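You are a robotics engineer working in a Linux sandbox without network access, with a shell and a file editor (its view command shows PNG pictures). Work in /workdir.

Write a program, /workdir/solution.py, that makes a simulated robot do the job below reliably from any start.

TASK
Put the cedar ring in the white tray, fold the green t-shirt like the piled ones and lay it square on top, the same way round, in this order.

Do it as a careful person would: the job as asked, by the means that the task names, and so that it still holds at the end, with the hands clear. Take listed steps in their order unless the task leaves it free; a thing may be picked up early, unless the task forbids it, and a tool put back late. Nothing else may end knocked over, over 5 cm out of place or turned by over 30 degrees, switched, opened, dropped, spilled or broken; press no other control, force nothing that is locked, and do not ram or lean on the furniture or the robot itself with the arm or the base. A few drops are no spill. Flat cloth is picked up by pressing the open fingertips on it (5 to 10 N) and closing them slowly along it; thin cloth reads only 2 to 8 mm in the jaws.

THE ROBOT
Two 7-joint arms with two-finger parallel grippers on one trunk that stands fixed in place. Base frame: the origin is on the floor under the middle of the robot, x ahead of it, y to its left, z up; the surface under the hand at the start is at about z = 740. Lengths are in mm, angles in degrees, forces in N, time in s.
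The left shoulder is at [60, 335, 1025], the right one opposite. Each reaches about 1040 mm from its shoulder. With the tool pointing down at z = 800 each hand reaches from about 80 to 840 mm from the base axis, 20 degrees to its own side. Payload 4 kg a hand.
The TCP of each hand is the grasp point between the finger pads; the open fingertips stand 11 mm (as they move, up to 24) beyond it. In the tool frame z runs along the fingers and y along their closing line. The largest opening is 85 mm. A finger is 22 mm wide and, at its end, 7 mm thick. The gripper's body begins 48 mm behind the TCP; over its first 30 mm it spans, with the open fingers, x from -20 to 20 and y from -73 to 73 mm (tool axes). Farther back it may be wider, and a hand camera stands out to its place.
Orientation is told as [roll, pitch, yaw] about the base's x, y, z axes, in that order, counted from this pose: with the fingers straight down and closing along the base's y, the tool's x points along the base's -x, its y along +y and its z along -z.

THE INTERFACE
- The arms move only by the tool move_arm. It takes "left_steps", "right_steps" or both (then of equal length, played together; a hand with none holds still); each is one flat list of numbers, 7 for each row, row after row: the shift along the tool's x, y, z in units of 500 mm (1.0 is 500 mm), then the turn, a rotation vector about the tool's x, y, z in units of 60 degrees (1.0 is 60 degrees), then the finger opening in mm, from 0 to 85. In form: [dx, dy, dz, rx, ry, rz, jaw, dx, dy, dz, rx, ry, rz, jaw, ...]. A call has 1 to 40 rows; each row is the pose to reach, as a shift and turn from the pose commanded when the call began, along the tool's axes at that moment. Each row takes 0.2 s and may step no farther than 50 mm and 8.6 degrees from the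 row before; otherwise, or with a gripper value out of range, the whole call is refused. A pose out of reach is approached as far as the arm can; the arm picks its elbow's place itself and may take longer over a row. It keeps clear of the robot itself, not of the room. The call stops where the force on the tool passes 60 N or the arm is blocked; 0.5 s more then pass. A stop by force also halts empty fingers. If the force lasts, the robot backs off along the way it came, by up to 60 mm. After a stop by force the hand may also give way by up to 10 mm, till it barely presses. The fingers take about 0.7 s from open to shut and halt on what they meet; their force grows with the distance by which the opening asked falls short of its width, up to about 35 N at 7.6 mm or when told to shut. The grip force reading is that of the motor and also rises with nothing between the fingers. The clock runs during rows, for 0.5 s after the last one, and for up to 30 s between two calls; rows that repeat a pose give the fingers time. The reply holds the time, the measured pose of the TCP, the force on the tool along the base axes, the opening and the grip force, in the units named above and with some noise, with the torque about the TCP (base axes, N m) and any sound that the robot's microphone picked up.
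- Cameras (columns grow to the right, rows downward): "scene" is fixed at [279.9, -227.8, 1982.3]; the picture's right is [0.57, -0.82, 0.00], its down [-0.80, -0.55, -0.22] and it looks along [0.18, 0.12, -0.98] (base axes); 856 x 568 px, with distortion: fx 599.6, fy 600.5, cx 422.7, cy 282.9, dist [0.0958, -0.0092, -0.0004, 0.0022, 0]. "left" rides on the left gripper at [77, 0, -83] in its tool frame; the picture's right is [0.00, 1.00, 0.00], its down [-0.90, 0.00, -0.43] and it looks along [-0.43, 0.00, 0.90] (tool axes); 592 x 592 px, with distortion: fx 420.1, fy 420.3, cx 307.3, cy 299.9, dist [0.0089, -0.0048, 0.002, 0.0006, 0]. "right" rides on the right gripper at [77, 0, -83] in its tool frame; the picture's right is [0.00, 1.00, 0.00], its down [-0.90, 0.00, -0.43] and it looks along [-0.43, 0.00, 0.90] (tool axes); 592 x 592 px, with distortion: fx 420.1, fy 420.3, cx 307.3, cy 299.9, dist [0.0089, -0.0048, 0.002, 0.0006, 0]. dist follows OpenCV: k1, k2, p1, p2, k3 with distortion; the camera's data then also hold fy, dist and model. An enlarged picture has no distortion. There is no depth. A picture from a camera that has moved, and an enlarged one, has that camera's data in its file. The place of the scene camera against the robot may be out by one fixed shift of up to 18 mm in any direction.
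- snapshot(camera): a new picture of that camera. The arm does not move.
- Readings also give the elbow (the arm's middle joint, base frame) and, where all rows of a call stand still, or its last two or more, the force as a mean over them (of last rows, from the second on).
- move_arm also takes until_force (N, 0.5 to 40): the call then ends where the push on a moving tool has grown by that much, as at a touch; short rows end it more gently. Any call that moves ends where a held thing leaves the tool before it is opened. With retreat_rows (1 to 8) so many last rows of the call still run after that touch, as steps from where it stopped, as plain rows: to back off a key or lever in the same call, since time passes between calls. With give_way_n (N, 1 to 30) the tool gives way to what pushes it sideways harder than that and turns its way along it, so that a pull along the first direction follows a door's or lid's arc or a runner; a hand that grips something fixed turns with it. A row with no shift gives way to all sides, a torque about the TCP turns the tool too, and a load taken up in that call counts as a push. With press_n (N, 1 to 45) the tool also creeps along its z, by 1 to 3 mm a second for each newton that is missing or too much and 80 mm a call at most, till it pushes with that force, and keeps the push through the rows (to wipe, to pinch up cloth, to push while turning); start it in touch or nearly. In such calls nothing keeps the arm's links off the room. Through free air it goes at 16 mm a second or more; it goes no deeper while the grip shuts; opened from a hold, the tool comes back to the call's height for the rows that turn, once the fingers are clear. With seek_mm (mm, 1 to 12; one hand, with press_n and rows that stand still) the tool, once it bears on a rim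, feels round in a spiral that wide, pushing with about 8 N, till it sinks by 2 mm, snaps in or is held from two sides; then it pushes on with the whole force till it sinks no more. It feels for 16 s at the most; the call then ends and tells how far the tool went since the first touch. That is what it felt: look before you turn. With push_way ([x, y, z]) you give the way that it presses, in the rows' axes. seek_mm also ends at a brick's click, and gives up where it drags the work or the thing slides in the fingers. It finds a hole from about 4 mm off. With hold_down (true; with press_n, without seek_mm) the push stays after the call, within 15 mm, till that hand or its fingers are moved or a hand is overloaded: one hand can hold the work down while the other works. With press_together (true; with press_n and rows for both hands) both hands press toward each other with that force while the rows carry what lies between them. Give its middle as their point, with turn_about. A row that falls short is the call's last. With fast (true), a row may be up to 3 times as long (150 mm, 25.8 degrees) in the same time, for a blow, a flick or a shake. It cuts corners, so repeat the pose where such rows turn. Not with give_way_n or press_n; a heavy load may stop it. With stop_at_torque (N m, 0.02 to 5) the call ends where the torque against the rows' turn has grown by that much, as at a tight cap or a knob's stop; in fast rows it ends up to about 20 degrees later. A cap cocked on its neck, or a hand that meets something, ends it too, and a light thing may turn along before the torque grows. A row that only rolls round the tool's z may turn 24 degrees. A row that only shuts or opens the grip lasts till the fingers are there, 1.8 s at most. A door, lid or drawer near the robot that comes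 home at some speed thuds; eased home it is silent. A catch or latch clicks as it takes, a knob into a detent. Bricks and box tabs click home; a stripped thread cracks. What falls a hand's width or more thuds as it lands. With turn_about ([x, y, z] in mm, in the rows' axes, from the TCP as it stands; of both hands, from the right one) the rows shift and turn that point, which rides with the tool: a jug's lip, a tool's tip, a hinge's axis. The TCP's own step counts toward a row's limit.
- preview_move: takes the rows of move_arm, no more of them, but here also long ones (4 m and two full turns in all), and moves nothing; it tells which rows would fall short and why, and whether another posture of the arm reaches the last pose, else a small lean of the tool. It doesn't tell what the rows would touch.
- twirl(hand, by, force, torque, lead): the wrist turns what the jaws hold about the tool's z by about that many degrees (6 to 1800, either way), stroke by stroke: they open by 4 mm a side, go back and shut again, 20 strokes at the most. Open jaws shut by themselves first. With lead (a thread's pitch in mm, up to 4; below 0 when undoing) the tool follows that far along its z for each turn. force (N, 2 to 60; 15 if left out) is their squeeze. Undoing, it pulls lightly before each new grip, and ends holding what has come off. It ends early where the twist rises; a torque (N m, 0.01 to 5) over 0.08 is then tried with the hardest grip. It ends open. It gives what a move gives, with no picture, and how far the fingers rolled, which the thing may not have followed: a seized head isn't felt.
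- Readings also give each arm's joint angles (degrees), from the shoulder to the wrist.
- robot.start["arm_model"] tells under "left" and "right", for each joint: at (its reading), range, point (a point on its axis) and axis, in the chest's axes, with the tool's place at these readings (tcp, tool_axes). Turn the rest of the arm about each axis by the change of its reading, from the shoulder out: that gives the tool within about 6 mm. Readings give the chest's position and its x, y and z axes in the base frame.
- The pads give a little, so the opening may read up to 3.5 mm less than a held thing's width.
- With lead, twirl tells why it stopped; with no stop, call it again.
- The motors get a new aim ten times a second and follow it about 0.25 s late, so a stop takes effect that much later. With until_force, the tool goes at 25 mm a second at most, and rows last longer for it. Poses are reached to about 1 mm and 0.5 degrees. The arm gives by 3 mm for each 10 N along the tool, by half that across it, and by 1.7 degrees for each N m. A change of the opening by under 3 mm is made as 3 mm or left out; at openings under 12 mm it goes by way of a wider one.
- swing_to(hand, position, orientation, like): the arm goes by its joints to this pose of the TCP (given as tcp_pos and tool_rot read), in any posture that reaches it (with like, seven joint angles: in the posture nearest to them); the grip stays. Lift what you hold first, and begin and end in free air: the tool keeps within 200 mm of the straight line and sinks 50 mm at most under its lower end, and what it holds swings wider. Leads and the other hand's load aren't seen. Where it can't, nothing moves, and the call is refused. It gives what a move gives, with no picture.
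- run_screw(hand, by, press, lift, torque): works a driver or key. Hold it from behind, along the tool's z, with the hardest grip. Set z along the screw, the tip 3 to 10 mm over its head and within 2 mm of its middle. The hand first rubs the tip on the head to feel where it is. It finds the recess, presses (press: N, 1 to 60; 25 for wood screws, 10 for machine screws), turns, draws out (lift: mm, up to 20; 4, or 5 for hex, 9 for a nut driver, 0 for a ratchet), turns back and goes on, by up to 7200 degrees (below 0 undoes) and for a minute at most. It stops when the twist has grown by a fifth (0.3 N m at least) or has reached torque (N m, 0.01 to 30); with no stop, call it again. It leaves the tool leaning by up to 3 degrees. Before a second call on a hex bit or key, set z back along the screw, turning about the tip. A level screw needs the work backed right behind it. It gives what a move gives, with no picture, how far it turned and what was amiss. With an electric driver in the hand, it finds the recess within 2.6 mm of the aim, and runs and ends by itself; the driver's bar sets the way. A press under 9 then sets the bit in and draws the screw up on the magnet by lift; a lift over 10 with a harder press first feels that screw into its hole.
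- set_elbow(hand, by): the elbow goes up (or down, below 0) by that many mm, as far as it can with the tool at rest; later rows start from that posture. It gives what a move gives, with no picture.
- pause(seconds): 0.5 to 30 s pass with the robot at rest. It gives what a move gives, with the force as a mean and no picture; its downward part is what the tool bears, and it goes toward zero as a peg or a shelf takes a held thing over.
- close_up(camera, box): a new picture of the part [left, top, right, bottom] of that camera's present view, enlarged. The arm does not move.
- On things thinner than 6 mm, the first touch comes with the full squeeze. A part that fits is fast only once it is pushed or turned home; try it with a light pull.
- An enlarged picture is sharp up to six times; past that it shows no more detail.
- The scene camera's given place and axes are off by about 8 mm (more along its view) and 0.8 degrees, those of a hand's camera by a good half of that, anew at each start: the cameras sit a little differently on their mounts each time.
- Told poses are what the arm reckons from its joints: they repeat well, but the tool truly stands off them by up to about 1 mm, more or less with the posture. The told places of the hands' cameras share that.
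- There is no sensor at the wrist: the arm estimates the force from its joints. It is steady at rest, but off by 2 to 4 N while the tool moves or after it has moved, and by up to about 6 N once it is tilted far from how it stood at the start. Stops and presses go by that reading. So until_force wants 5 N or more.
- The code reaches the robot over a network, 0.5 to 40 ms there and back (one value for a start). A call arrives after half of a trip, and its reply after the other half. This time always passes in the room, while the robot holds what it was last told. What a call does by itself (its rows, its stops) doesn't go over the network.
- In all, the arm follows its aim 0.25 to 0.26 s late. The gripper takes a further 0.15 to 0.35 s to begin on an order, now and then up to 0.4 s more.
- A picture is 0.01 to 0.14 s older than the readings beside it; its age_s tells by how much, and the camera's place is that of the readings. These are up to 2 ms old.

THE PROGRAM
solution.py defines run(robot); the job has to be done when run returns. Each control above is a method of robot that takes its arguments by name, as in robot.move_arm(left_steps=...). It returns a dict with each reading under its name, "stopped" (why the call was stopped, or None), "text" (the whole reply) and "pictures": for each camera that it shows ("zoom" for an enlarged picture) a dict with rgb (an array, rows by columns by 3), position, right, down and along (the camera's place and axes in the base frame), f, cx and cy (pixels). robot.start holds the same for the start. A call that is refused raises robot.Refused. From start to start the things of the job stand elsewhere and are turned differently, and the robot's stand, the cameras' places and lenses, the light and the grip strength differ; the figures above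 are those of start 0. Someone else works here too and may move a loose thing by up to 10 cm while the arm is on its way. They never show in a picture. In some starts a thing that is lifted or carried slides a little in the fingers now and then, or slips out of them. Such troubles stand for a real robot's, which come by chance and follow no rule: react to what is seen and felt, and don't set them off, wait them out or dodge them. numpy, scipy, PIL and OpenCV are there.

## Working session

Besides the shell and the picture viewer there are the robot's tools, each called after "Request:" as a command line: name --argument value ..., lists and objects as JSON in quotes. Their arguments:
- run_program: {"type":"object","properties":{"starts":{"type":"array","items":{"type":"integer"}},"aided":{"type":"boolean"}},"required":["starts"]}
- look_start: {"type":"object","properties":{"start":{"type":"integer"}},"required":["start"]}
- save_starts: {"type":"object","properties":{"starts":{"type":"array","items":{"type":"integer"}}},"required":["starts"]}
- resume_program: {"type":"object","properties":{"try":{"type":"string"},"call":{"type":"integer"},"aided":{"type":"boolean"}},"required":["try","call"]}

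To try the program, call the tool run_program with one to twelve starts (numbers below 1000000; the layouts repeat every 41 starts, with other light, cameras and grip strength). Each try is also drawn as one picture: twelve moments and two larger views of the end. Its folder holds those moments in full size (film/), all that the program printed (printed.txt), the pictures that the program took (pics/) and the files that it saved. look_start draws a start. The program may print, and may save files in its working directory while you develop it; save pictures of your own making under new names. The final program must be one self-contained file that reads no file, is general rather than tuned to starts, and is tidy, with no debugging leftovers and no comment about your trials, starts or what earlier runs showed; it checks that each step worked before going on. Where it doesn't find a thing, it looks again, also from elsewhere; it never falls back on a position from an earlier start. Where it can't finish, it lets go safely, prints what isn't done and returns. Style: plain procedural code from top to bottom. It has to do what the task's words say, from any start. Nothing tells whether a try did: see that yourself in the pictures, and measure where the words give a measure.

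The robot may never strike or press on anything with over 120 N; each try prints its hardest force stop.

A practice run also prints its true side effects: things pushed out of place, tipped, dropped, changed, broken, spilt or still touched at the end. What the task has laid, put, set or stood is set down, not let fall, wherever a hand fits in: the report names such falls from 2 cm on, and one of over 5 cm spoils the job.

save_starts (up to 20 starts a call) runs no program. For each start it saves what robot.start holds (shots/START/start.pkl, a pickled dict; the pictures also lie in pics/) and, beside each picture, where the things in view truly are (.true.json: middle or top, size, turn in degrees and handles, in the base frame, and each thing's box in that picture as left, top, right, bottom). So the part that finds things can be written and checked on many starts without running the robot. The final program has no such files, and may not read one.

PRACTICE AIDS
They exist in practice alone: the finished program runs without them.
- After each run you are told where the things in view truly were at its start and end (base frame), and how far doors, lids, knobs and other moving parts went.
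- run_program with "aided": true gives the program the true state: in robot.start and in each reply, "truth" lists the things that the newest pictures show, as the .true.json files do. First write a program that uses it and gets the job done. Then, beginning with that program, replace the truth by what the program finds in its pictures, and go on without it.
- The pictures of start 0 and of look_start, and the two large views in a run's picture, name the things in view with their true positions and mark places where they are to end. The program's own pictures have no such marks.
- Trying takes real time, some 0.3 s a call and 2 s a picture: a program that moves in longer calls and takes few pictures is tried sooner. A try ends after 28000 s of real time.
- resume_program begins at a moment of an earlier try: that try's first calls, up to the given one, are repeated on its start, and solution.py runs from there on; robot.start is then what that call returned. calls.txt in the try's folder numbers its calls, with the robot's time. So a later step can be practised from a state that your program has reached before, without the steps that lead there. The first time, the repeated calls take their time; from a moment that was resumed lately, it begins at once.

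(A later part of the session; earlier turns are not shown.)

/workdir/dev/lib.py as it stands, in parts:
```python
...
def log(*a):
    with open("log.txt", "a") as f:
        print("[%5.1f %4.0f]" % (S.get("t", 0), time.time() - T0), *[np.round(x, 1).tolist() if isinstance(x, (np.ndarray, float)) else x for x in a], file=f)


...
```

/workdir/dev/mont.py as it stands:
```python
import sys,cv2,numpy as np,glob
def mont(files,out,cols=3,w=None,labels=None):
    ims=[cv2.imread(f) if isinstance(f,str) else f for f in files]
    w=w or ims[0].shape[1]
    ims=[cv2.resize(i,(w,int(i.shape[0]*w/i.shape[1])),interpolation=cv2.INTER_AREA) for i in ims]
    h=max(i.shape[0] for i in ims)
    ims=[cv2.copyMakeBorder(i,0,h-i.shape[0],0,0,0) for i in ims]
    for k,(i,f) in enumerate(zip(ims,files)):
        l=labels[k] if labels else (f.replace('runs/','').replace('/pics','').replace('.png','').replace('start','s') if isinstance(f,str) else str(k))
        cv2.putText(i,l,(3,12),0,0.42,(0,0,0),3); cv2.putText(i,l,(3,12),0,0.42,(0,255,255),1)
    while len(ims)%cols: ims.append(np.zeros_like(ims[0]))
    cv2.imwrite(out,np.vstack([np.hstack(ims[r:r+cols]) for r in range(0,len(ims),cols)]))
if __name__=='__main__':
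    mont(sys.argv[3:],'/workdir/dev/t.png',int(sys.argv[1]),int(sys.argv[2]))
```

Request:
run_program --starts '[13,1,2,5,6,3,8,23]' --aided true

```text
start 13: the program ran to its end; ended at 165 s after 50 calls; force stops 0; side effects: none; picture: runs/008_start13/film.png
truly, at the start (base frame, mm): cedar ring middle [485.0, 455.0, 790.0], turned -81.0 degrees; tee tray top [717.0, -460.0, 744.0], turned -90.0 degrees; green t-shirt middle [568.0, 4.0, 772.0], its own corners (two of the hem, then the upper outer ends) [[489.0, 0.0, 741.0], [561.0, 9.0, 741.0], [617.0, -94.0, 741.0], [513.0, 81.0, 741.0]], the middle of its top edge [652.0, -18.0, 745.0], 20% lying open; folded orange t-shirt middle [486.0, 460.0, 771.0], turned -89.0 degrees; folded red t-shirt middle [485.0, 452.0, 750.0], turned -91.0 degrees; blue shorts middle [721.0, 430.0, 775.0], its own corners (two of the hem, then the upper outer ends) [[672.0, 446.0, 745.0], [714.0, 330.0, 745.0], [755.0, 379.0, 745.0], [752.0, 423.0, 745.0]], the middle of its top edge [815.0, 459.0, 749.0], 26% lying open; tub middle [717.0, 430.0, 777.0], turned -90.0 degrees
truly, at the end (base frame, mm): cedar ring middle [485.0, 455.0, 790.0], turned -81.0 degrees; tee tray top [717.0, -460.0, 744.0], turned -90.0 degrees; green t-shirt middle [588.0, 458.0, 825.0], its own corners (two of the hem, then the upper outer ends) [[676.0, 471.0, 799.0], [653.0, 416.0, 796.0], [539.0, 450.0, 783.0], [518.0, 506.0, 783.0]], the middle of its top edge [585.0, 399.0, 783.0], 15% lying open; folded grey shorts middle [486.0, -482.0, 763.0], turned -89.0 degrees; brush middle [520.0, -485.0, 784.0], turned -88.0 degrees; cedar block middle [445.0, -485.0, 779.0], turned -73.0 degrees; folded black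 shorts middle [473.0, -492.0, 747.0], turned -91.0 degrees; white tray middle [717.0, -460.0, 765.0], turned -90.0 degrees; folded orange t-shirt middle [486.0, 460.0, 771.0], turned -89.0 degrees; folded red t-shirt middle [485.0, 452.0, 750.0], turned -91.0 degrees; blue shorts middle [721.0, 430.0, 775.0], its own corners (two of the hem, then the upper outer ends) [[672.0, 446.0, 745.0], [714.0, 330.0, 745.0], [755.0, 379.0, 745.0], [752.0, 423.0, 745.0]], the middle of its top edge [815.0, 460.0, 749.0], 26% lying open; tub middle [717.0, 430.0, 777.0], turned -90.0 degrees; candelabra leaflet middle [929.0, -275.0, 873.0], turned -90.0 degrees

start 1: the program ran to its end; ended at 153 s after 50 calls; force stops 0; side effects: none; picture: runs/008_start1/film.png
truly, at the start (base frame, mm): cedar ring middle [482.0, 435.0, 790.0], turned -81.0 degrees; tee tray top [717.0, -460.0, 744.0], turned -90.0 degrees; green t-shirt middle [568.0, 4.0, 772.0], its own corners (two of the hem, then the upper outer ends) [[489.0, -1.0, 741.0], [561.0, 8.0, 741.0], [617.0, -94.0, 741.0], [513.0, 81.0, 741.0]], the middle of its top edge [652.0, -18.0, 745.0], 20% lying open; folded orange t-shirt middle [483.0, 440.0, 771.0], turned -89.0 degrees; folded red t-shirt middle [482.0, 432.0, 750.0], turned -92.0 degrees
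truly, at the end (base frame, mm): tee tray top [717.0, -460.0, 744.0], turned -90.0 degrees; green t-shirt middle [526.0, 373.0, 793.0], its own corners (two of the hem, then the upper outer ends) [[476.0, 561.0, 770.0], [469.0, 355.0, 783.0], [533.0, 282.0, 745.0], [646.0, 265.0, 793.0]], the middle of its top edge [523.0, 286.0, 742.0], 29% lying open; folded orange t-shirt middle [483.0, 440.0, 771.0], turned -89.0 degrees; folded red t-shirt middle [482.0, 432.0, 750.0], turned -92.0 degrees; cedar block middle [445.0, -485.0, 779.0], turned -73.0 degrees; brush middle [520.0, -485.0, 784.0], turned -88.0 degrees; folded grey shorts middle [486.0, -482.0, 763.0], turned -89.0 degrees; folded black shorts middle [473.0, -492.0, 747.0], turned -91.0 degrees; blue shorts middle [721.0, 429.0, 775.0], its own corners (two of the hem, then the upper outer ends) [[672.0, 446.0, 745.0], [714.0, 330.0, 745.0], [755.0, 378.0, 745.0], [752.0, 423.0, 745.0]], the middle of its top edge [815.0, 459.0, 749.0], 26% lying open; tub middle [717.0, 430.0, 777.0], turned -90.0 degrees

start 2: the program ran to its end; ended at 98 s after 25 calls; force stops 0; side effects: none; picture: runs/008_start2/film.png
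truly, at the start (base frame, mm): cedar ring middle [435.0, 455.0, 790.0], turned -81.0 degrees; tee tray top [667.0, -460.0, 744.0], turned -90.0 degrees; green t-shirt middle [518.0, 4.0, 772.0], its own corners (two of the hem, then the upper outer ends) [[439.0, -1.0, 741.0], [511.0, 8.0, 741.0], [567.0, -94.0, 741.0], [463.0, 81.0, 741.0]], the middle of its top edge [602.0, -18.0, 745.0], 20% lying open; folded orange t-shirt middle [436.0, 460.0, 771.0], turned -89.0 degrees; folded red t-shirt middle [435.0, 452.0, 750.0], turned -91.0 degrees
truly, at the end (base frame, mm): cedar ring middle [435.0, 455.0, 790.0], turned -81.0 degrees; tee tray top [667.0, -460.0, 744.0], turned -90.0 degrees; green t-shirt middle [521.0, -49.0, 746.0], its own corners (two of the hem, then the upper outer ends) [[645.0, -229.0, 749.0], [406.0, -248.0, 766.0], [386.0, 85.0, 760.0], [683.0, 16.0, 741.0]], the middle of its top edge [515.0, 148.0, 748.0], 81% lying open; cedar block middle [395.0, -485.0, 779.0], turned -73.0 degrees; brush middle [470.0, -485.0, 784.0], turned -88.0 degrees; folded grey shorts middle [436.0, -482.0, 763.0], turned -89.0 degrees; folded black shorts middle [423.0, -492.0, 747.0], turned -91.0 degrees; white tray middle [667.0, -460.0, 765.0], turned -90.0 degrees

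start 5: the program ran to its end; ended at 82 s after 25 calls; force stops 0; side effects: none; picture: runs/008_start5/film.png
truly, at the start (base frame, mm): cedar ring middle [485.0, 555.0, 790.0], turned -81.0 degrees; tee tray top [717.0, -360.0, 744.0], turned -90.0 degrees; green t-shirt middle [568.0, 104.0, 772.0], its own corners (two of the hem, then the upper outer ends) [[489.0, 99.0, 741.0], [561.0, 108.0, 741.0], [617.0, 6.0, 741.0], [513.0, 181.0, 741.0]], the middle of its top edge [652.0, 82.0, 745.0], 20% lying open; folded orange t-shirt middle [486.0, 560.0, 771.0], turned -89.0 degrees; folded red t-shirt middle [485.0, 552.0, 750.0], turned -91.0 degrees; blue shorts middle [721.0, 529.0, 775.0], its own corners (two of the hem, then the upper outer ends) [[672.0, 546.0, 745.0], [714.0, 430.0, 745.0], [755.0, 478.0, 745.0], [752.0, 523.0, 745.0]], the middle of its top edge [815.0, 559.0, 749.0], 26% lying open
truly, at the end (base frame, mm): cedar ring middle [485.0, 555.0, 790.0], turned -81.0 degrees; tee tray top [717.0, -360.0, 744.0], turned -90.0 degrees; green t-shirt middle [594.0, 13.0, 746.0], its own corners (two of the hem, then the upper outer ends) [[700.0, -129.0, 759.0], [449.0, -113.0, 760.0], [375.0, 125.0, 756.0], [813.0, 101.0, 742.0]], the middle of its top edge [602.0, 207.0, 742.0], 79% lying open; cedar block middle [445.0, -385.0, 779.0], turned -73.0 degrees; brush middle [520.0, -385.0, 784.0], turned -88.0 degrees; folded grey shorts middle [486.0, -382.0, 763.0], turned -89.0 degrees; folded black shorts middle [473.0, -392.0, 747.0], turned -91.0 degrees

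start 6: the program ran to its end; ended at 146 s after 50 calls; force stops 0; side effects: none; picture: runs/008_start6/film.png
truly, at the start (base frame, mm): cedar ring middle [435.0, 405.0, 790.0], turned -81.0 degrees; tee tray top [667.0, -510.0, 744.0], turned -90.0 degrees; green t-shirt middle [518.0, -46.0, 772.0], its own corners (two of the hem, then the upper outer ends) [[439.0, -51.0, 741.0], [511.0, -42.0, 741.0], [567.0, -144.0, 741.0], [463.0, 31.0, 741.0]], the middle of its top edge [602.0, -68.0, 745.0], 20% lying open; folded orange t-shirt middle [436.0, 410.0, 771.0], turned -89.0 degrees; folded red t-shirt middle [435.0, 402.0, 750.0], turned -91.0 degrees; cedar block middle [395.0, -535.0, 779.0], turned -73.0 degrees; blue shorts middle [671.0, 379.0, 775.0], its own corners (two of the hem, then the upper outer ends) [[622.0, 396.0, 745.0], [664.0, 280.0, 745.0], [705.0, 328.0, 745.0], [702.0, 373.0, 745.0]], the middle of its top edge [765.0, 409.0, 749.0], 26% lying open; brush middle [470.0, -535.0, 784.0], turned -88.0 degrees
truly, at the end (base frame, mm): cedar ring middle [435.0, 405.0, 790.0], turned -81.0 degrees; tee tray top [667.0, -510.0, 744.0], turned -90.0 degrees; green t-shirt middle [525.0, 328.0, 795.0], its own corners (two of the hem, then the upper outer ends) [[580.0, 459.0, 763.0], [616.0, 346.0, 797.0], [402.0, 248.0, 741.0], [598.0, 220.0, 789.0]], the middle of its top edge [541.0, 273.0, 742.0], 27% lying open; folded orange t-shirt middle [436.0, 410.0, 771.0], turned -89.0 degrees; cedar block middle [395.0, -535.0, 779.0], turned -73.0 degrees; brush middle [470.0, -535.0, 784.0], turned -88.0 degrees; folded red t-shirt middle [435.0, 402.0, 750.0], turned -91.0 degrees; folded grey shorts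 middle [436.0, -532.0, 763.0], turned -89.0 degrees; folded black shorts middle [423.0, -542.0, 747.0], turned -91.0 degrees; blue shorts middle [671.0, 379.0, 774.0], its own corners (two of the hem, then the upper outer ends) [[622.0, 396.0, 745.0], [664.0, 280.0, 745.0], [705.0, 328.0, 745.0], [702.0, 373.0, 745.0]], the middle of its top edge [765.0, 409.0, 749.0], 26% lying open; tub middle [667.0, 380.0, 777.0], turned -90.0 degrees; white tray middle [667.0, -510.0, 765.0], turned -90.0 degrees

start 3: the program ran to its end; ended at 92 s after 25 calls; force stops 0; side effects: none; picture: runs/008_start3/film.png
truly, at the start (base frame, mm): cedar ring middle [385.0, 555.0, 790.0], turned -81.0 degrees; tee tray top [617.0, -360.0, 744.0], turned -90.0 degrees; green t-shirt middle [468.0, 104.0, 772.0], its own corners (two of the hem, then the upper outer ends) [[389.0, 100.0, 741.0], [461.0, 109.0, 741.0], [517.0, 6.0, 741.0], [413.0, 181.0, 741.0]], the middle of its top edge [552.0, 82.0, 745.0], 20% lying open; blue shorts middle [621.0, 530.0, 775.0], its own corners (two of the hem, then the upper outer ends) [[572.0, 546.0, 745.0], [614.0, 430.0, 745.0], [655.0, 478.0, 745.0], [652.0, 523.0, 745.0]], the middle of its top edge [715.0, 559.0, 749.0], 26% lying open; folded orange t-shirt middle [386.0, 560.0, 771.0], turned -89.0 degrees; tub middle [617.0, 530.0, 777.0], turned -90.0 degrees; folded red t-shirt middle [385.0, 552.0, 750.0], turned -91.0 degrees; box leaflet middle [829.0, 345.0, 873.0], turned -90.0 degrees
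truly, at the end (base frame, mm): cedar ring middle [385.0, 555.0, 790.0], turned -81.0 degrees; tee tray top [617.0, -360.0, 744.0], turned -90.0 degrees; green t-shirt middle [492.0, 39.0, 746.0], its own corners (two of the hem, then the upper outer ends) [[561.0, -172.0, 767.0], [357.0, -115.0, 754.0], [341.0, 134.0, 741.0], [693.0, 124.0, 741.0]], the middle of its top edge [486.0, 233.0, 744.0], 81% lying open; brush middle [420.0, -385.0, 784.0], turned -88.0 degrees; cedar block middle [345.0, -385.0, 779.0], turned -73.0 degrees; folded grey shorts middle [386.0, -382.0, 763.0], turned -89.0 degrees; folded black shorts middle [373.0, -392.0, 747.0], turned -91.0 degrees; white tray middle [617.0, -360.0, 765.0], turned -90.0 degrees

start 8: the program ran to its end; ended at 85 s after 25 calls; force stops 0; side effects: none; picture: runs/008_start8/film.png
truly, at the start (base frame, mm): cedar ring middle [535.0, 605.0, 790.0], turned -81.0 degrees; tee tray top [767.0, -310.0, 744.0], turned -90.0 degrees; green t-shirt middle [612.0, 136.0, 772.0], its own corners (two of the hem, then the upper outer ends) [[691.0, 140.0, 741.0], [619.0, 131.0, 741.0], [563.0, 234.0, 741.0], [667.0, 59.0, 741.0]], the middle of its top edge [528.0, 158.0, 745.0], 20% lying open; folded orange t-shirt middle [536.0, 610.0, 771.0], turned -89.0 degrees; folded red t-shirt middle [535.0, 602.0, 750.0], turned -91.0 degrees; cedar block middle [495.0, -335.0, 779.0], turned -73.0 degrees; brush middle [570.0, -335.0, 784.0], turned -88.0 degrees; folded grey shorts middle [536.0, -332.0, 763.0], turned -89.0 degrees; folded black shorts middle [523.0, -342.0, 747.0], turned -91.0 degrees
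truly, at the end (base frame, mm): cedar ring middle [535.0, 605.0, 790.0], turned -81.0 degrees; tee tray top [767.0, -310.0, 744.0], turned -90.0 degrees; green t-shirt middle [565.0, 9.0, 756.0], its own corners (two of the hem, then the upper outer ends) [[703.0, -97.0, 751.0], [638.0, 203.0, 751.0], [460.0, 146.0, 741.0], [611.0, -27.0, 741.0]], the middle of its top edge [507.0, -22.0, 741.0], 44% lying open; cedar block middle [495.0, -335.0, 779.0], turned -73.0 degrees; brush middle [570.0, -335.0, 784.0], turned -88.0 degrees; folded grey shorts middle [536.0, -332.0, 763.0], turned -89.0 degrees; folded black shorts middle [523.0, -342.0, 747.0], turned -91.0 degrees

start 23: the program ran to its end; ended at 169 s after 50 calls; force stops 0; side effects: none; picture: runs/008_start23/film.png
truly, at the start (base frame, mm): cedar ring middle [535.0, 555.0, 790.0], turned -81.0 degrees; tee tray top [767.0, -360.0, 744.0], turned -90.0 degrees; green t-shirt middle [618.0, 104.0, 772.0], its own corners (two of the hem, then the upper outer ends) [[539.0, 99.0, 741.0], [611.0, 108.0, 741.0], [667.0, 6.0, 741.0], [563.0, 181.0, 741.0]], the middle of its top edge [702.0, 82.0, 745.0], 20% lying open; folded orange t-shirt middle [536.0, 560.0, 771.0], turned -89.0 degrees; cedar block middle [495.0, -385.0, 779.0], turned -73.0 degrees; folded red t-shirt middle [535.0, 552.0, 750.0], turned -91.0 degrees; folded grey shorts middle [536.0, -382.0, 763.0], turned -89.0 degrees; brush middle [570.0, -385.0, 784.0], turned -88.0 degrees; folded black shorts middle [523.0, -392.0, 747.0], turned -91.0 degrees
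truly, at the end (base frame, mm): tee tray top [767.0, -360.0, 744.0], turned -90.0 degrees; green t-shirt middle [550.0, 539.0, 800.0], its own corners (two of the hem, then the upper outer ends) [[615.0, 597.0, 786.0], [577.0, 516.0, 782.0], [688.0, 481.0, 774.0], [558.0, 662.0, 759.0]], the middle of its top edge [603.0, 523.0, 801.0], 29% lying open; folded orange t-shirt middle [536.0, 560.0, 771.0], turned -89.0 degrees; folded red t-shirt middle [535.0, 552.0, 750.0], turned -91.0 degrees; cedar block middle [495.0, -385.0, 779.0], turned -73.0 degrees; brush middle [570.0, -385.0, 784.0], turned -88.0 degrees; folded grey shorts middle [536.0, -382.0, 763.0], turned -89.0 degrees; folded black shorts middle [523.0, -392.0, 747.0], turned -91.0 degrees; blue shorts middle [771.0, 530.0, 775.0], its own corners (two of the hem, then the upper outer ends) [[722.0, 546.0, 745.0], [764.0, 430.0, 745.0], [805.0, 478.0, 745.0], [802.0, 523.0, 745.0]], the middle of its top edge [865.0, 559.0, 749.0], 26% lying open; tub middle [767.0, 530.0, 777.0], turned -90.0 degrees
```

```bash
cd /workdir; cat > dev/sheet.py <<'E'
import sys,glob,cv2,numpy as np,re
sys.path.insert(0,'/workdir/dev')
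from mont import mont
run=sys.argv[1]; w=int(sys.argv[2]); sel=sys.argv[3].split(',') if len(sys.argv)>3 and sys.argv[3]!='-' else None
lo,hi=(int(sys.argv[4]),int(sys.argv[5])) if len(sys.argv)>5 else (0,99)
rows=[]
for d in sorted(glob.glob(f'/workdir/runs/{run}_start*'),key=lambda d:int(d.split('start')[-1])):
    if sel and d.split('start')[-1] not in sel: continue
    fs=[f for f in sorted(glob.glob(d+'/pics/*_left.png')+glob.glob(d+'/pics/*_right.png')) if '000_' not in f]
    fs=fs[lo:hi] if hi else fs[lo:]
    rows.append([(cv2.imread(f)[0:400,30:562],d.split('start')[-1]+':'+f.split('/')[-1][:5]) for f in fs])
n=max(map(len,rows)); ims=[];ls=[]
for r in rows:
    r=r+[(np.zeros((400,532,3),np.uint8),'')]*(n-len(r)); ims+=[x[0] for x in r]; ls+=[x[1] for x in r]
mont(ims,'/workdir/dev/t.png',n,w,ls)
E
python3 dev/sheet.py 008 290; grep -E "!!|fit|face_up|Error" runs/008_*/log.txt runs/008_*/printed.txt| cut -c1-200
```

```text
runs/008_start1/log.txt:[ 57.0  223] face_up True
runs/008_start1/log.txt:[ 82.5  315] fit 9.6 [577.8, -259.4] 88.5
runs/008_start1/log.txt:[116.5  445] !! left hand out of reach, approached as far as the arm can row 12 (row 12: the arm would meet the other arm; short by 23.0 mm and 2.0 degrees) [[44.4, 62.2, -0.3,
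runs/008_start1/log.txt:[117.6  447] !! left hand out of reach, approached as far as the arm can row 3 (row 3: the arm would meet the other arm; short by 14.0 mm and 0.0 degrees) [[44.9, 68.5, 0.3, 39
runs/008_start13/log.txt:[ 62.3  280] face_up True
runs/008_start13/log.txt:[ 92.6  403] fit 6.9 [563.5, -256.3] 89.7
runs/008_start13/log.txt:[134.9  546] !! left hand out of reach, approached as far as the arm can row 11 (row 11: the arm would meet the other arm; short by 12.0 mm and 1.0 degrees) [[48.8, 55.0, 5.5,
runs/008_start13/log.txt:[139.3  549] !! left hand out of reach, approached as far as the arm can row 2 (row 2: the arm would meet the other arm; short by 21.0 mm and 0.0 degrees) [[30.0, 72.7, -64.8,
runs/008_start13/log.txt:[139.3  549] !! right hand out of reach, approached as far as the arm can row 2 (row 2: the arm would meet the other arm; short by 12.0 mm and 0.0 degrees) [[30.0, 72.7, -64.8
runs/008_start13/log.txt:[140.5  552] !! left hand out of reach, approached as far as the arm can row 1 (row 1: the arm would meet the other arm; short by 19.0 mm and 1.0 degrees) [[30.4, 73.5, -64.7,
runs/008_start13/log.txt:[140.5  552] !! right hand out of reach, approached as far as the arm can row 1 (row 1: the arm would meet the other arm; short by 12.0 mm and 1.0 degrees) [[30.4, 73.5, -64.7
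runs/008_start13/log.txt:[143.8  554] !! left hand out of reach, approached as far as the arm can row 3 (row 3: the arm would meet the other arm; short by 4.0 mm and 0.0 degrees) [[30.9, 72.8, -65.1, 
runs/008_start13/log.txt:[145.2  555] !! left hand out of reach, approached as far as the arm can row 1 (row 1: the arm would meet the other arm; short by 37.0 mm and 2.0 degrees) [[31.5, 72.4, -65.0,
runs/008_start13/log.txt:[145.2  555] !! right hand out of reach, approached as far as the arm can row 1 (row 1: the arm would meet the other arm; short by 4.0 mm and 0.0 degrees) [[31.5, 72.4, -65.0,
runs/008_start13/log.txt:[145.9  557] !! right hand out of reach, approached as far as the arm can row 1 (row 1: the arm would meet the other arm; short by 44.0 mm and 0.0 degrees) [[31.5, 72.4, -65.0
runs/008_start2/log.txt:[ 64.8  304] face_up True
runs/008_start2/log.txt:[ 97.8  455] fit 14.2 [474.9, -270.9] 73.2
runs/008_start23/log.txt:[ 64.8  298] face_up True
runs/008_start23/log.txt:[ 92.4  407] fit 5.6 [620.3, -135.1] 90.2
runs/008_start3/log.txt:[ 60.1  271] face_up True
runs/008_start3/log.txt:[ 91.8  411] fit 15.3 [490.9, -179.7] 88.9
runs/008_start5/log.txt:[ 55.6  224] face_up True
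runs/008_start5/log.txt:[ 82.4  335] fit 13.7 [572.2, -211.4] 83.8
runs/008_start6/log.txt:[ 54.8  225] face_up True
runs/008_start6/log.txt:[ 77.5  324] !! right hand out of reach, approached as far as the arm can row 20 (row 20: joint 4 at its end (1 is at the shoulder); short by 20.0 mm and 1.0 degrees) [[42.9, 7
runs/008_start6/log.txt:[ 84.4  340] fit 8.2 [498.0, -273.1] 93.7
runs/008_start6/log.txt:[ 93.6  376] !! right hand out of reach, approached as far as the arm can row 10 (row 10: joint 6, 7 at its end (1 is at the shoulder); short by 7.0 mm and 0.0 degrees) [[32.9,
runs/008_start6/log.txt:[ 98.4  388] !! right hand out of reach, approached as far as the arm can row 1 (row 1: joint 6, 7 at its end (1 is at the shoulder); short by 31.0 mm and 0.0 degrees) [[29.3, 
runs/008_start6/log.txt:[ 99.7  389] !! right hand out of reach, approached as far as the arm can row 1 (row 1: joint 6, 7 at its end (1 is at the shoulder); short by 34.0 mm and 0.0 degrees) [[28.6, 
runs/008_start6/log.txt:[100.4  390] !! right hand out of reach, approached as far as the arm can row 1 (row 1: joint 6, 7 at its end (1 is at the shoulder); short by 21.0 mm and 0.0 degrees) [[27.7, 
runs/008_start6/log.txt:[103.1  392] !! right hand out of reach, approached as far as the arm can row 4 (row 4: joint 6, 7 at its end (1 is at the shoulder); short by 8.0 mm and 0.0 degrees) [[27.6, 3
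runs/008_start6/log.txt:[110.2  399] !! left hand out of reach, approached as far as the arm can row 11 (row 11: the arm would meet the other arm; short by 42.0 mm and 2.0 degrees) [[53.0, 52.5, 0.3, 
runs/008_start6/log.txt:[114.1  403] !! left hand out of reach, approached as far as the arm can row 2 (row 2: the arm would meet the other arm; short by 14.0 mm and 0.0 degrees) [[36.4, 66.4, -54.2, 
runs/008_start8/log.txt:[ 56.8  248] face_up True
runs/008_start8/log.txt:[ 85.3  392] fit 20.8 [526.9, 176.1] -84.5
```

View /workdir/dev/t.png

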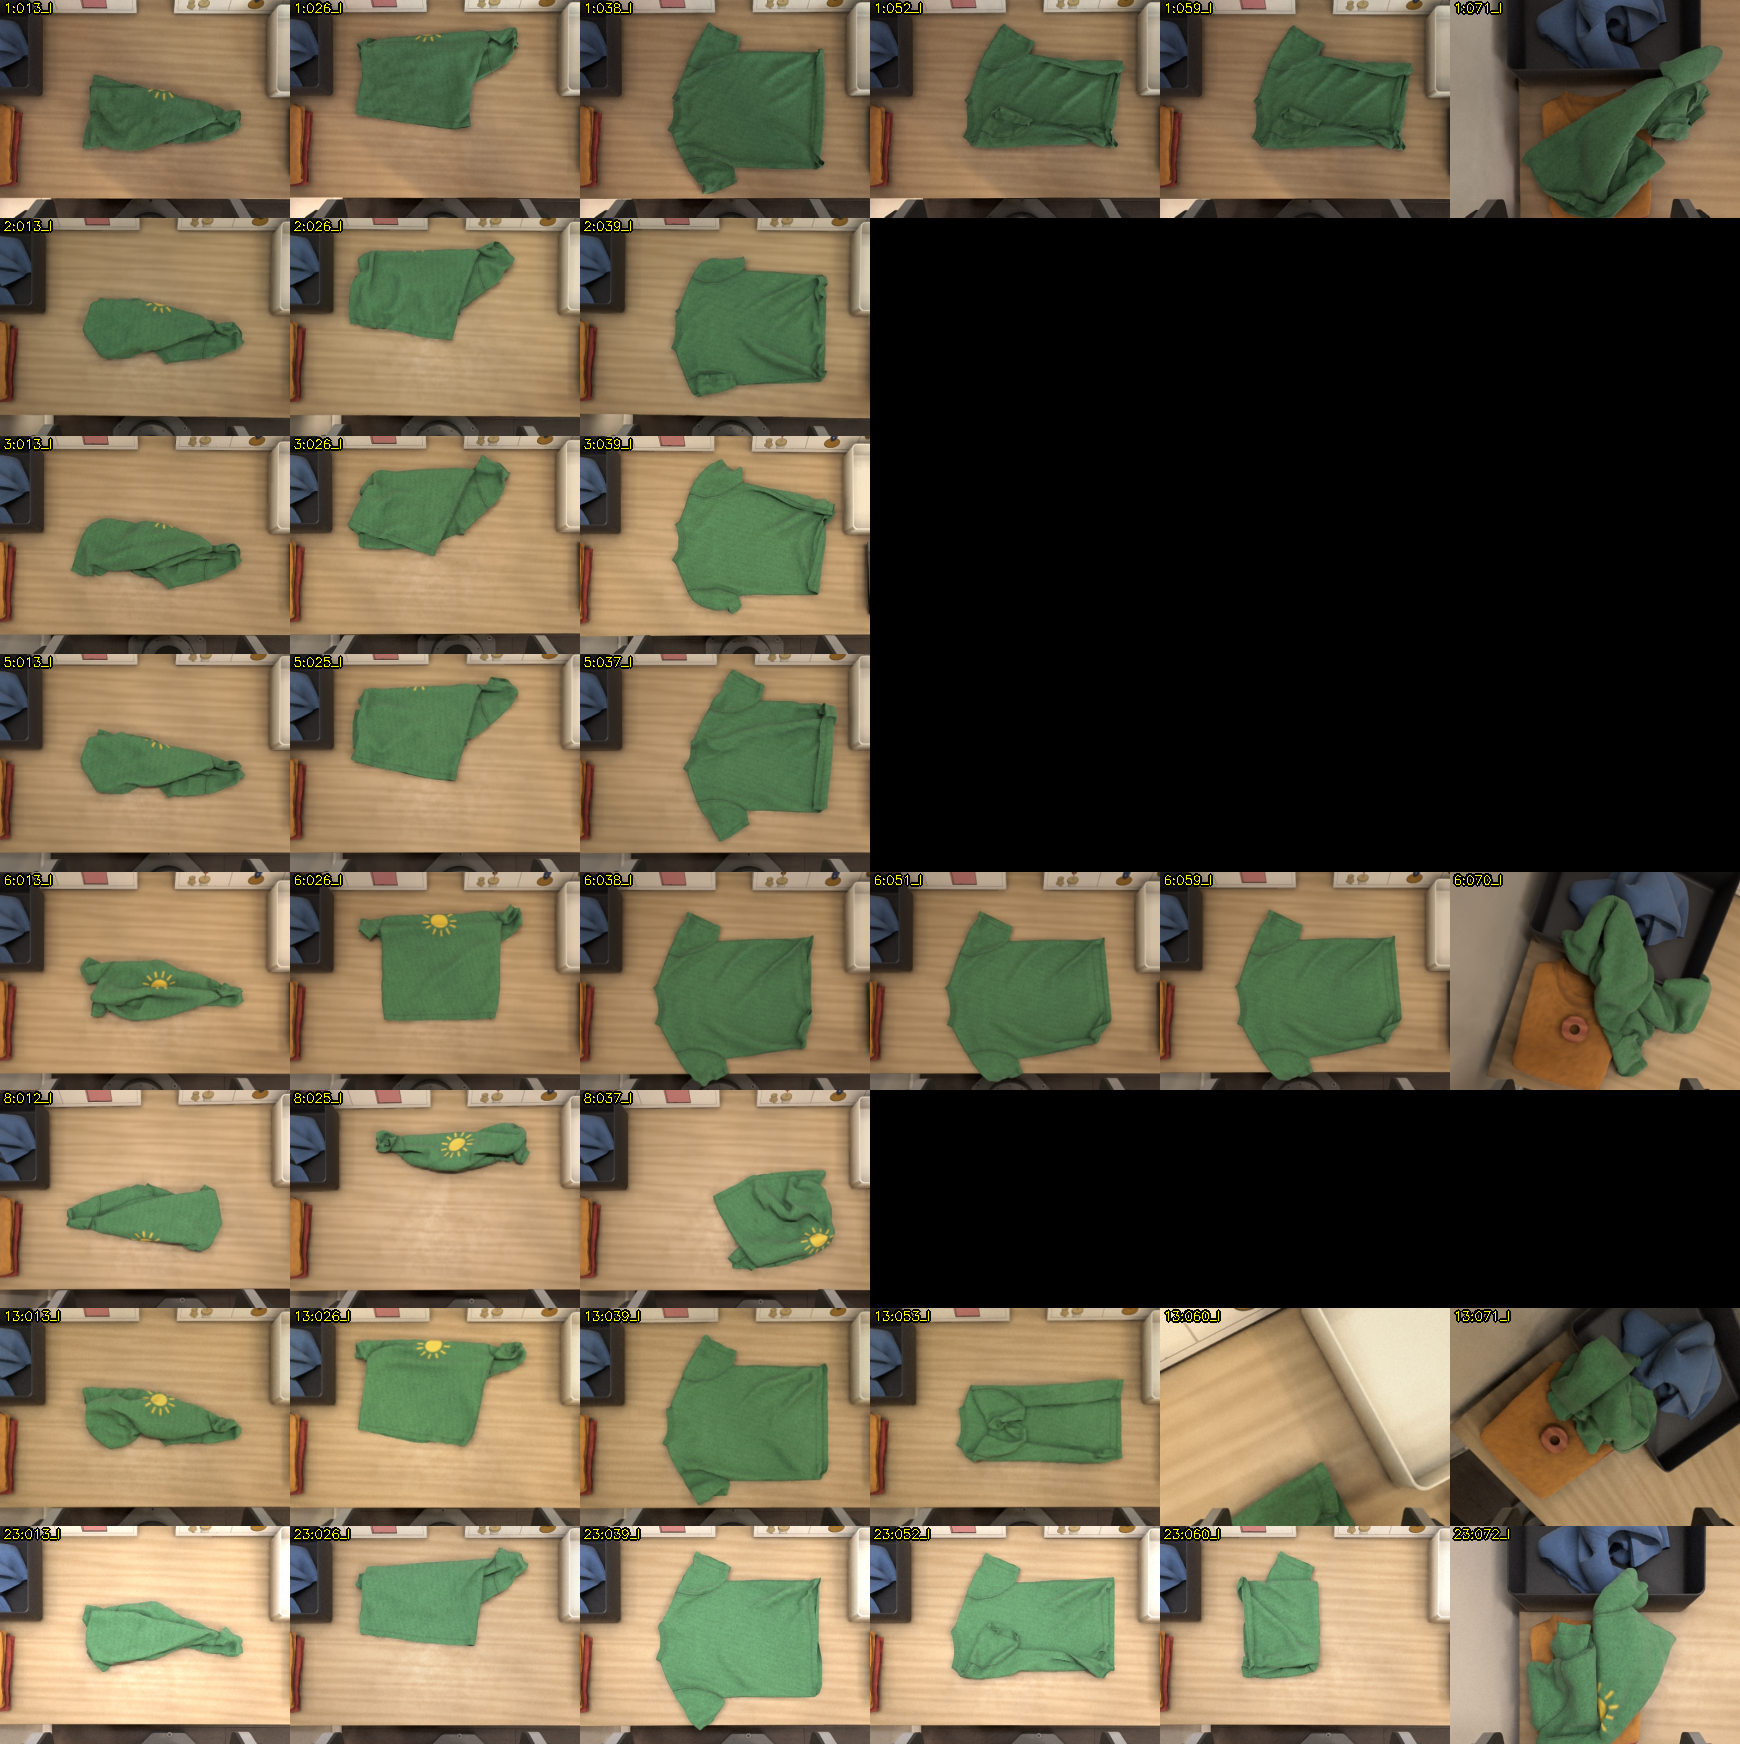

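```bash
cd /workdir
python3 - <<'E'
import re,glob
for s in (13,1,2,5,6,3,8,23):
    o=[]
    L=open(f'runs/008_start{s}/log.txt').read().split('\n')
    for a,l in zip(L,L[1:]):
        if '] shut' in l:
            t=float(l[1:6])-float(a[1:6]) if 'touch' in a else 0
            F=re.findall(r'F \[[^,]+, [^,]+, ([^\]]+)\]',a); j=re.findall(r'jaw (\S+) (\S+)',l)
            o.append('%.1fs '%t+' '.join(f'{f}N:{x}/{float(y):.0f}' for f,(x,y) in zip(F,j) if float(x)<50))
    print(s,' | '.join(o))
E
grep -E "fold|touch|shut" runs/008_start23/log.txt | sed -n 7,14p | cut -c1-250;  grep -E "fold|touch|shut" runs/008_start1/log.txt | sed -n 7,14p | cut -c1-250
```

```text
13 6.0s 6.9N:4.4/9 | 2.5s 11.1N:4.8/32 6.5N:5.1/20 | 6.0s 6.9N:3.1/12 6.5N:4.1/9 | 6.0s 8.5N:4.4/7 8.2N:3.7/32 | 6.1s 5.1N:2.0/32 2.7N:5.4/4 | 0.0s  | 2.5s 8.2N:3.1/32
1 1.4s 8.0N:4.5/6 | 1.6s 9.7N:6.3/9 10.1N:5.1/20 | 1.4s 4.5N:2.4/29 5.7N:3.3/9 | 1.4s 8.3N:3.6/30 11.2N:3.9/30 | 1.4s 3.2N:0.0/24 7.5N:0.9/30 | 0.0s  | 1.5s 4.5N:5.1/20
2 5.9s 8.8N:5.0/8 | 5.9s 17.6N:4.3/9 11.0N:4.0/20 | 6.0s 6.0N:4.3/11 8.2N:2.5/33
5 1.4s 5.9N:7.0/5 | 1.7s 16.3N:6.4/9 8.0N:6.1/6 | 1.4s 9.3N:5.1/14 3.6N:2.6/20
6 2.0s 8.6N:5.6/9 | 1.5s 12.0N:7.7/11 12.7N:8.0/9 | 2.0s 8.0N:2.7/6 9.6N:4.4/12 | 1.5s -1.1N:0.0/27 11.4N:4.4/13 | 0.0s  | 0.0s  | 1.4s 7.3N:3.6/19
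3 2.5s 7.9N:4.0/22 | 5.9s 20.2N:6.0/14 10.7N:7.2/4 | 5.9s 10.0N:6.8/10 6.3N:4.0/6
8 1.6s 9.8N:4.2/15 | 2.6s 9.4N:4.6/45 12.0N:7.6/13 | 2.1s 17.0N:4.2/45 4.4N:1.9/44
23 5.9s 5.8N:4.6/14 | 6.0s 12.3N:6.1/7 6.4N:4.6/42 | 2.3s 4.8N:2.3/41 6.2N:1.9/42 | 5.9s 8.1N:3.4/10 8.1N:3.4/42 | 1.7s 2.8N:0.0/32 3.1N:0.0/32 | 6.2s 5.0N:3.4/10 7.8N:6.1/5 | 2.5s 6.1N:6.1/31
[ 92.4  407] fold 1 [array([ 16.66210325, 132.32385932]), array([322.02876212, 229.13548439])]
[ 96.9  415] touch |l [392.8, 185.2, 765.2, 90.2, 0.4, -0.1] F [0.0, 0.4, 8.1] jaw 30.8 1.4 ey 245.1 |r [489.1, -119.6, 765.8, 270.0, -0.1, 0.1] F [-0.8, 0.9, 8.1] jaw 30.0 0.3 ey -303.9
[102.8  446] shut |l [390.1, 185.3, 766.0, 90.1, 0.3, -0.3] F [-1.0, -1.1, 15.6] jaw 3.4 10.5 ey 247.2 |r [488.1, -118.2, 766.5, 270.2, 0.2, -0.2] F [-3.3, 1.5, 13.1] jaw 3.4 41.5 ey -301.0
[106.5  480] folded |l [637.7, 188.1, 771.1, 90.1, -0.8, 0.2] F [-0.9, -0.4, 2.0] jaw 2.3 6.7 ey 261.9 |r [542.8, -120.0, 771.1, 270.2, -0.3, 0.2] F [-1.5, 0.9, 2.3] jaw 3.0 41.7 ey -311.0
[109.7  492] fold -1 [array([  15.54817843, -153.67408632]), array([ 326.28775271, -222.88343578])]
[113.0  499] touch |l [836.6, 199.6, 767.2, 130.2, 14.4, -17.0] F [-0.3, -1.1, 2.8] jaw 30.4 0.3 ey 320.1 |r [772.8, -125.1, 767.1, 257.9, 3.3, 15.5] F [-0.9, 0.8, 3.1] jaw 30.4 0.2 ey -322.0
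[114.7  506] shut |l [835.8, 197.8, 767.5, 129.7, 14.0, -17.0] F [-1.6, -2.5, 5.3] jaw 0.0 32.5 ey 319.0 |r [772.3, -124.5, 767.3, 258.0, 3.4, 15.7] F [-1.8, 1.6, 4.5] jaw 0.0 31.5 ey -323.0
[118.6  515] folded |l [604.5, 191.7, 774.5, 130.1, -0.1, 0.2] F [-0.2, -1.1, 1.3] jaw 0.0 33.3 ey 238.1 |r [675.7, -120.3, 775.0, 258.1, 0.2, -0.0] F [0.1, 0.7, -0.3] jaw 0.0 31.9 ey -287.9
[ 82.5  315] fold 1 [array([ 30.60314368, 142.25436007]), array([327.71313453, 218.29866574])]
[ 87.0  325] touch |l [369.5, 73.3, 765.7, 88.5, 0.3, -0.1] F [-1.4, -0.1, 8.3] jaw 30.9 1.1 ey 180.0 |r [437.5, -226.1, 766.2, 268.6, 0.5, -0.3] F [-0.1, -0.3, 11.2] jaw 30.9 1.8 ey -351.9
[ 88.4  334] shut |l [370.4, 73.0, 766.2, 88.5, 0.5, -0.2] F [2.1, 0.2, 12.1] jaw 3.6 30.0 ey 181.0 |r [439.2, -224.6, 767.1, 268.1, 0.3, 0.2] F [2.8, -1.1, 16.9] jaw 3.9 29.6 ey -355.1
[ 92.1  363] folded |l [583.3, 69.4, 770.5, 88.4, -0.4, 0.5] F [-1.0, 0.2, 2.0] jaw 3.6 29.7 ey 199.1 |r [498.2, -227.3, 772.7, 268.7, -0.6, 0.1] F [-1.7, 0.5, 7.7] jaw 3.9 30.2 ey -371.0
[ 95.6  383] fold -1 [array([  34.46733614, -149.74737371]), array([ 325.25674194, -213.91142497])]
[ 98.8  394] touch |l [796.0, 66.7, 766.9, 124.5, 11.3, -16.6] F [-2.5, 0.7, 3.2] jaw 30.9 1.0 ey 247.9 |r [729.0, -228.2, 765.6, 268.7, -0.2, -0.1] F [-0.6, 0.9, 7.5] jaw 30.3 1.5 ey -342.9
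[100.2  403] shut |l [795.3, 66.4, 767.0, 124.0, 10.9, -16.5] F [-1.8, -0.1, 3.0] jaw 0.0 24.2 ey 248.0 |r [729.0, -228.5, 766.1, 268.7, -0.1, -0.1] F [-1.9, 1.0, 10.7] jaw 0.9 29.7 ey -342.8
[104.7  423] folded |l [590.4, 67.0, 775.1, 124.3, 0.0, -0.2] F [0.7, -0.2, -0.5] jaw 0.0 23.6 ey 182.0 |r [646.6, -226.5, 771.1, 268.2, -0.1, -0.1] F [1.2, 0.3, 2.5] jaw 0.9 29.4 ey -365.1
```

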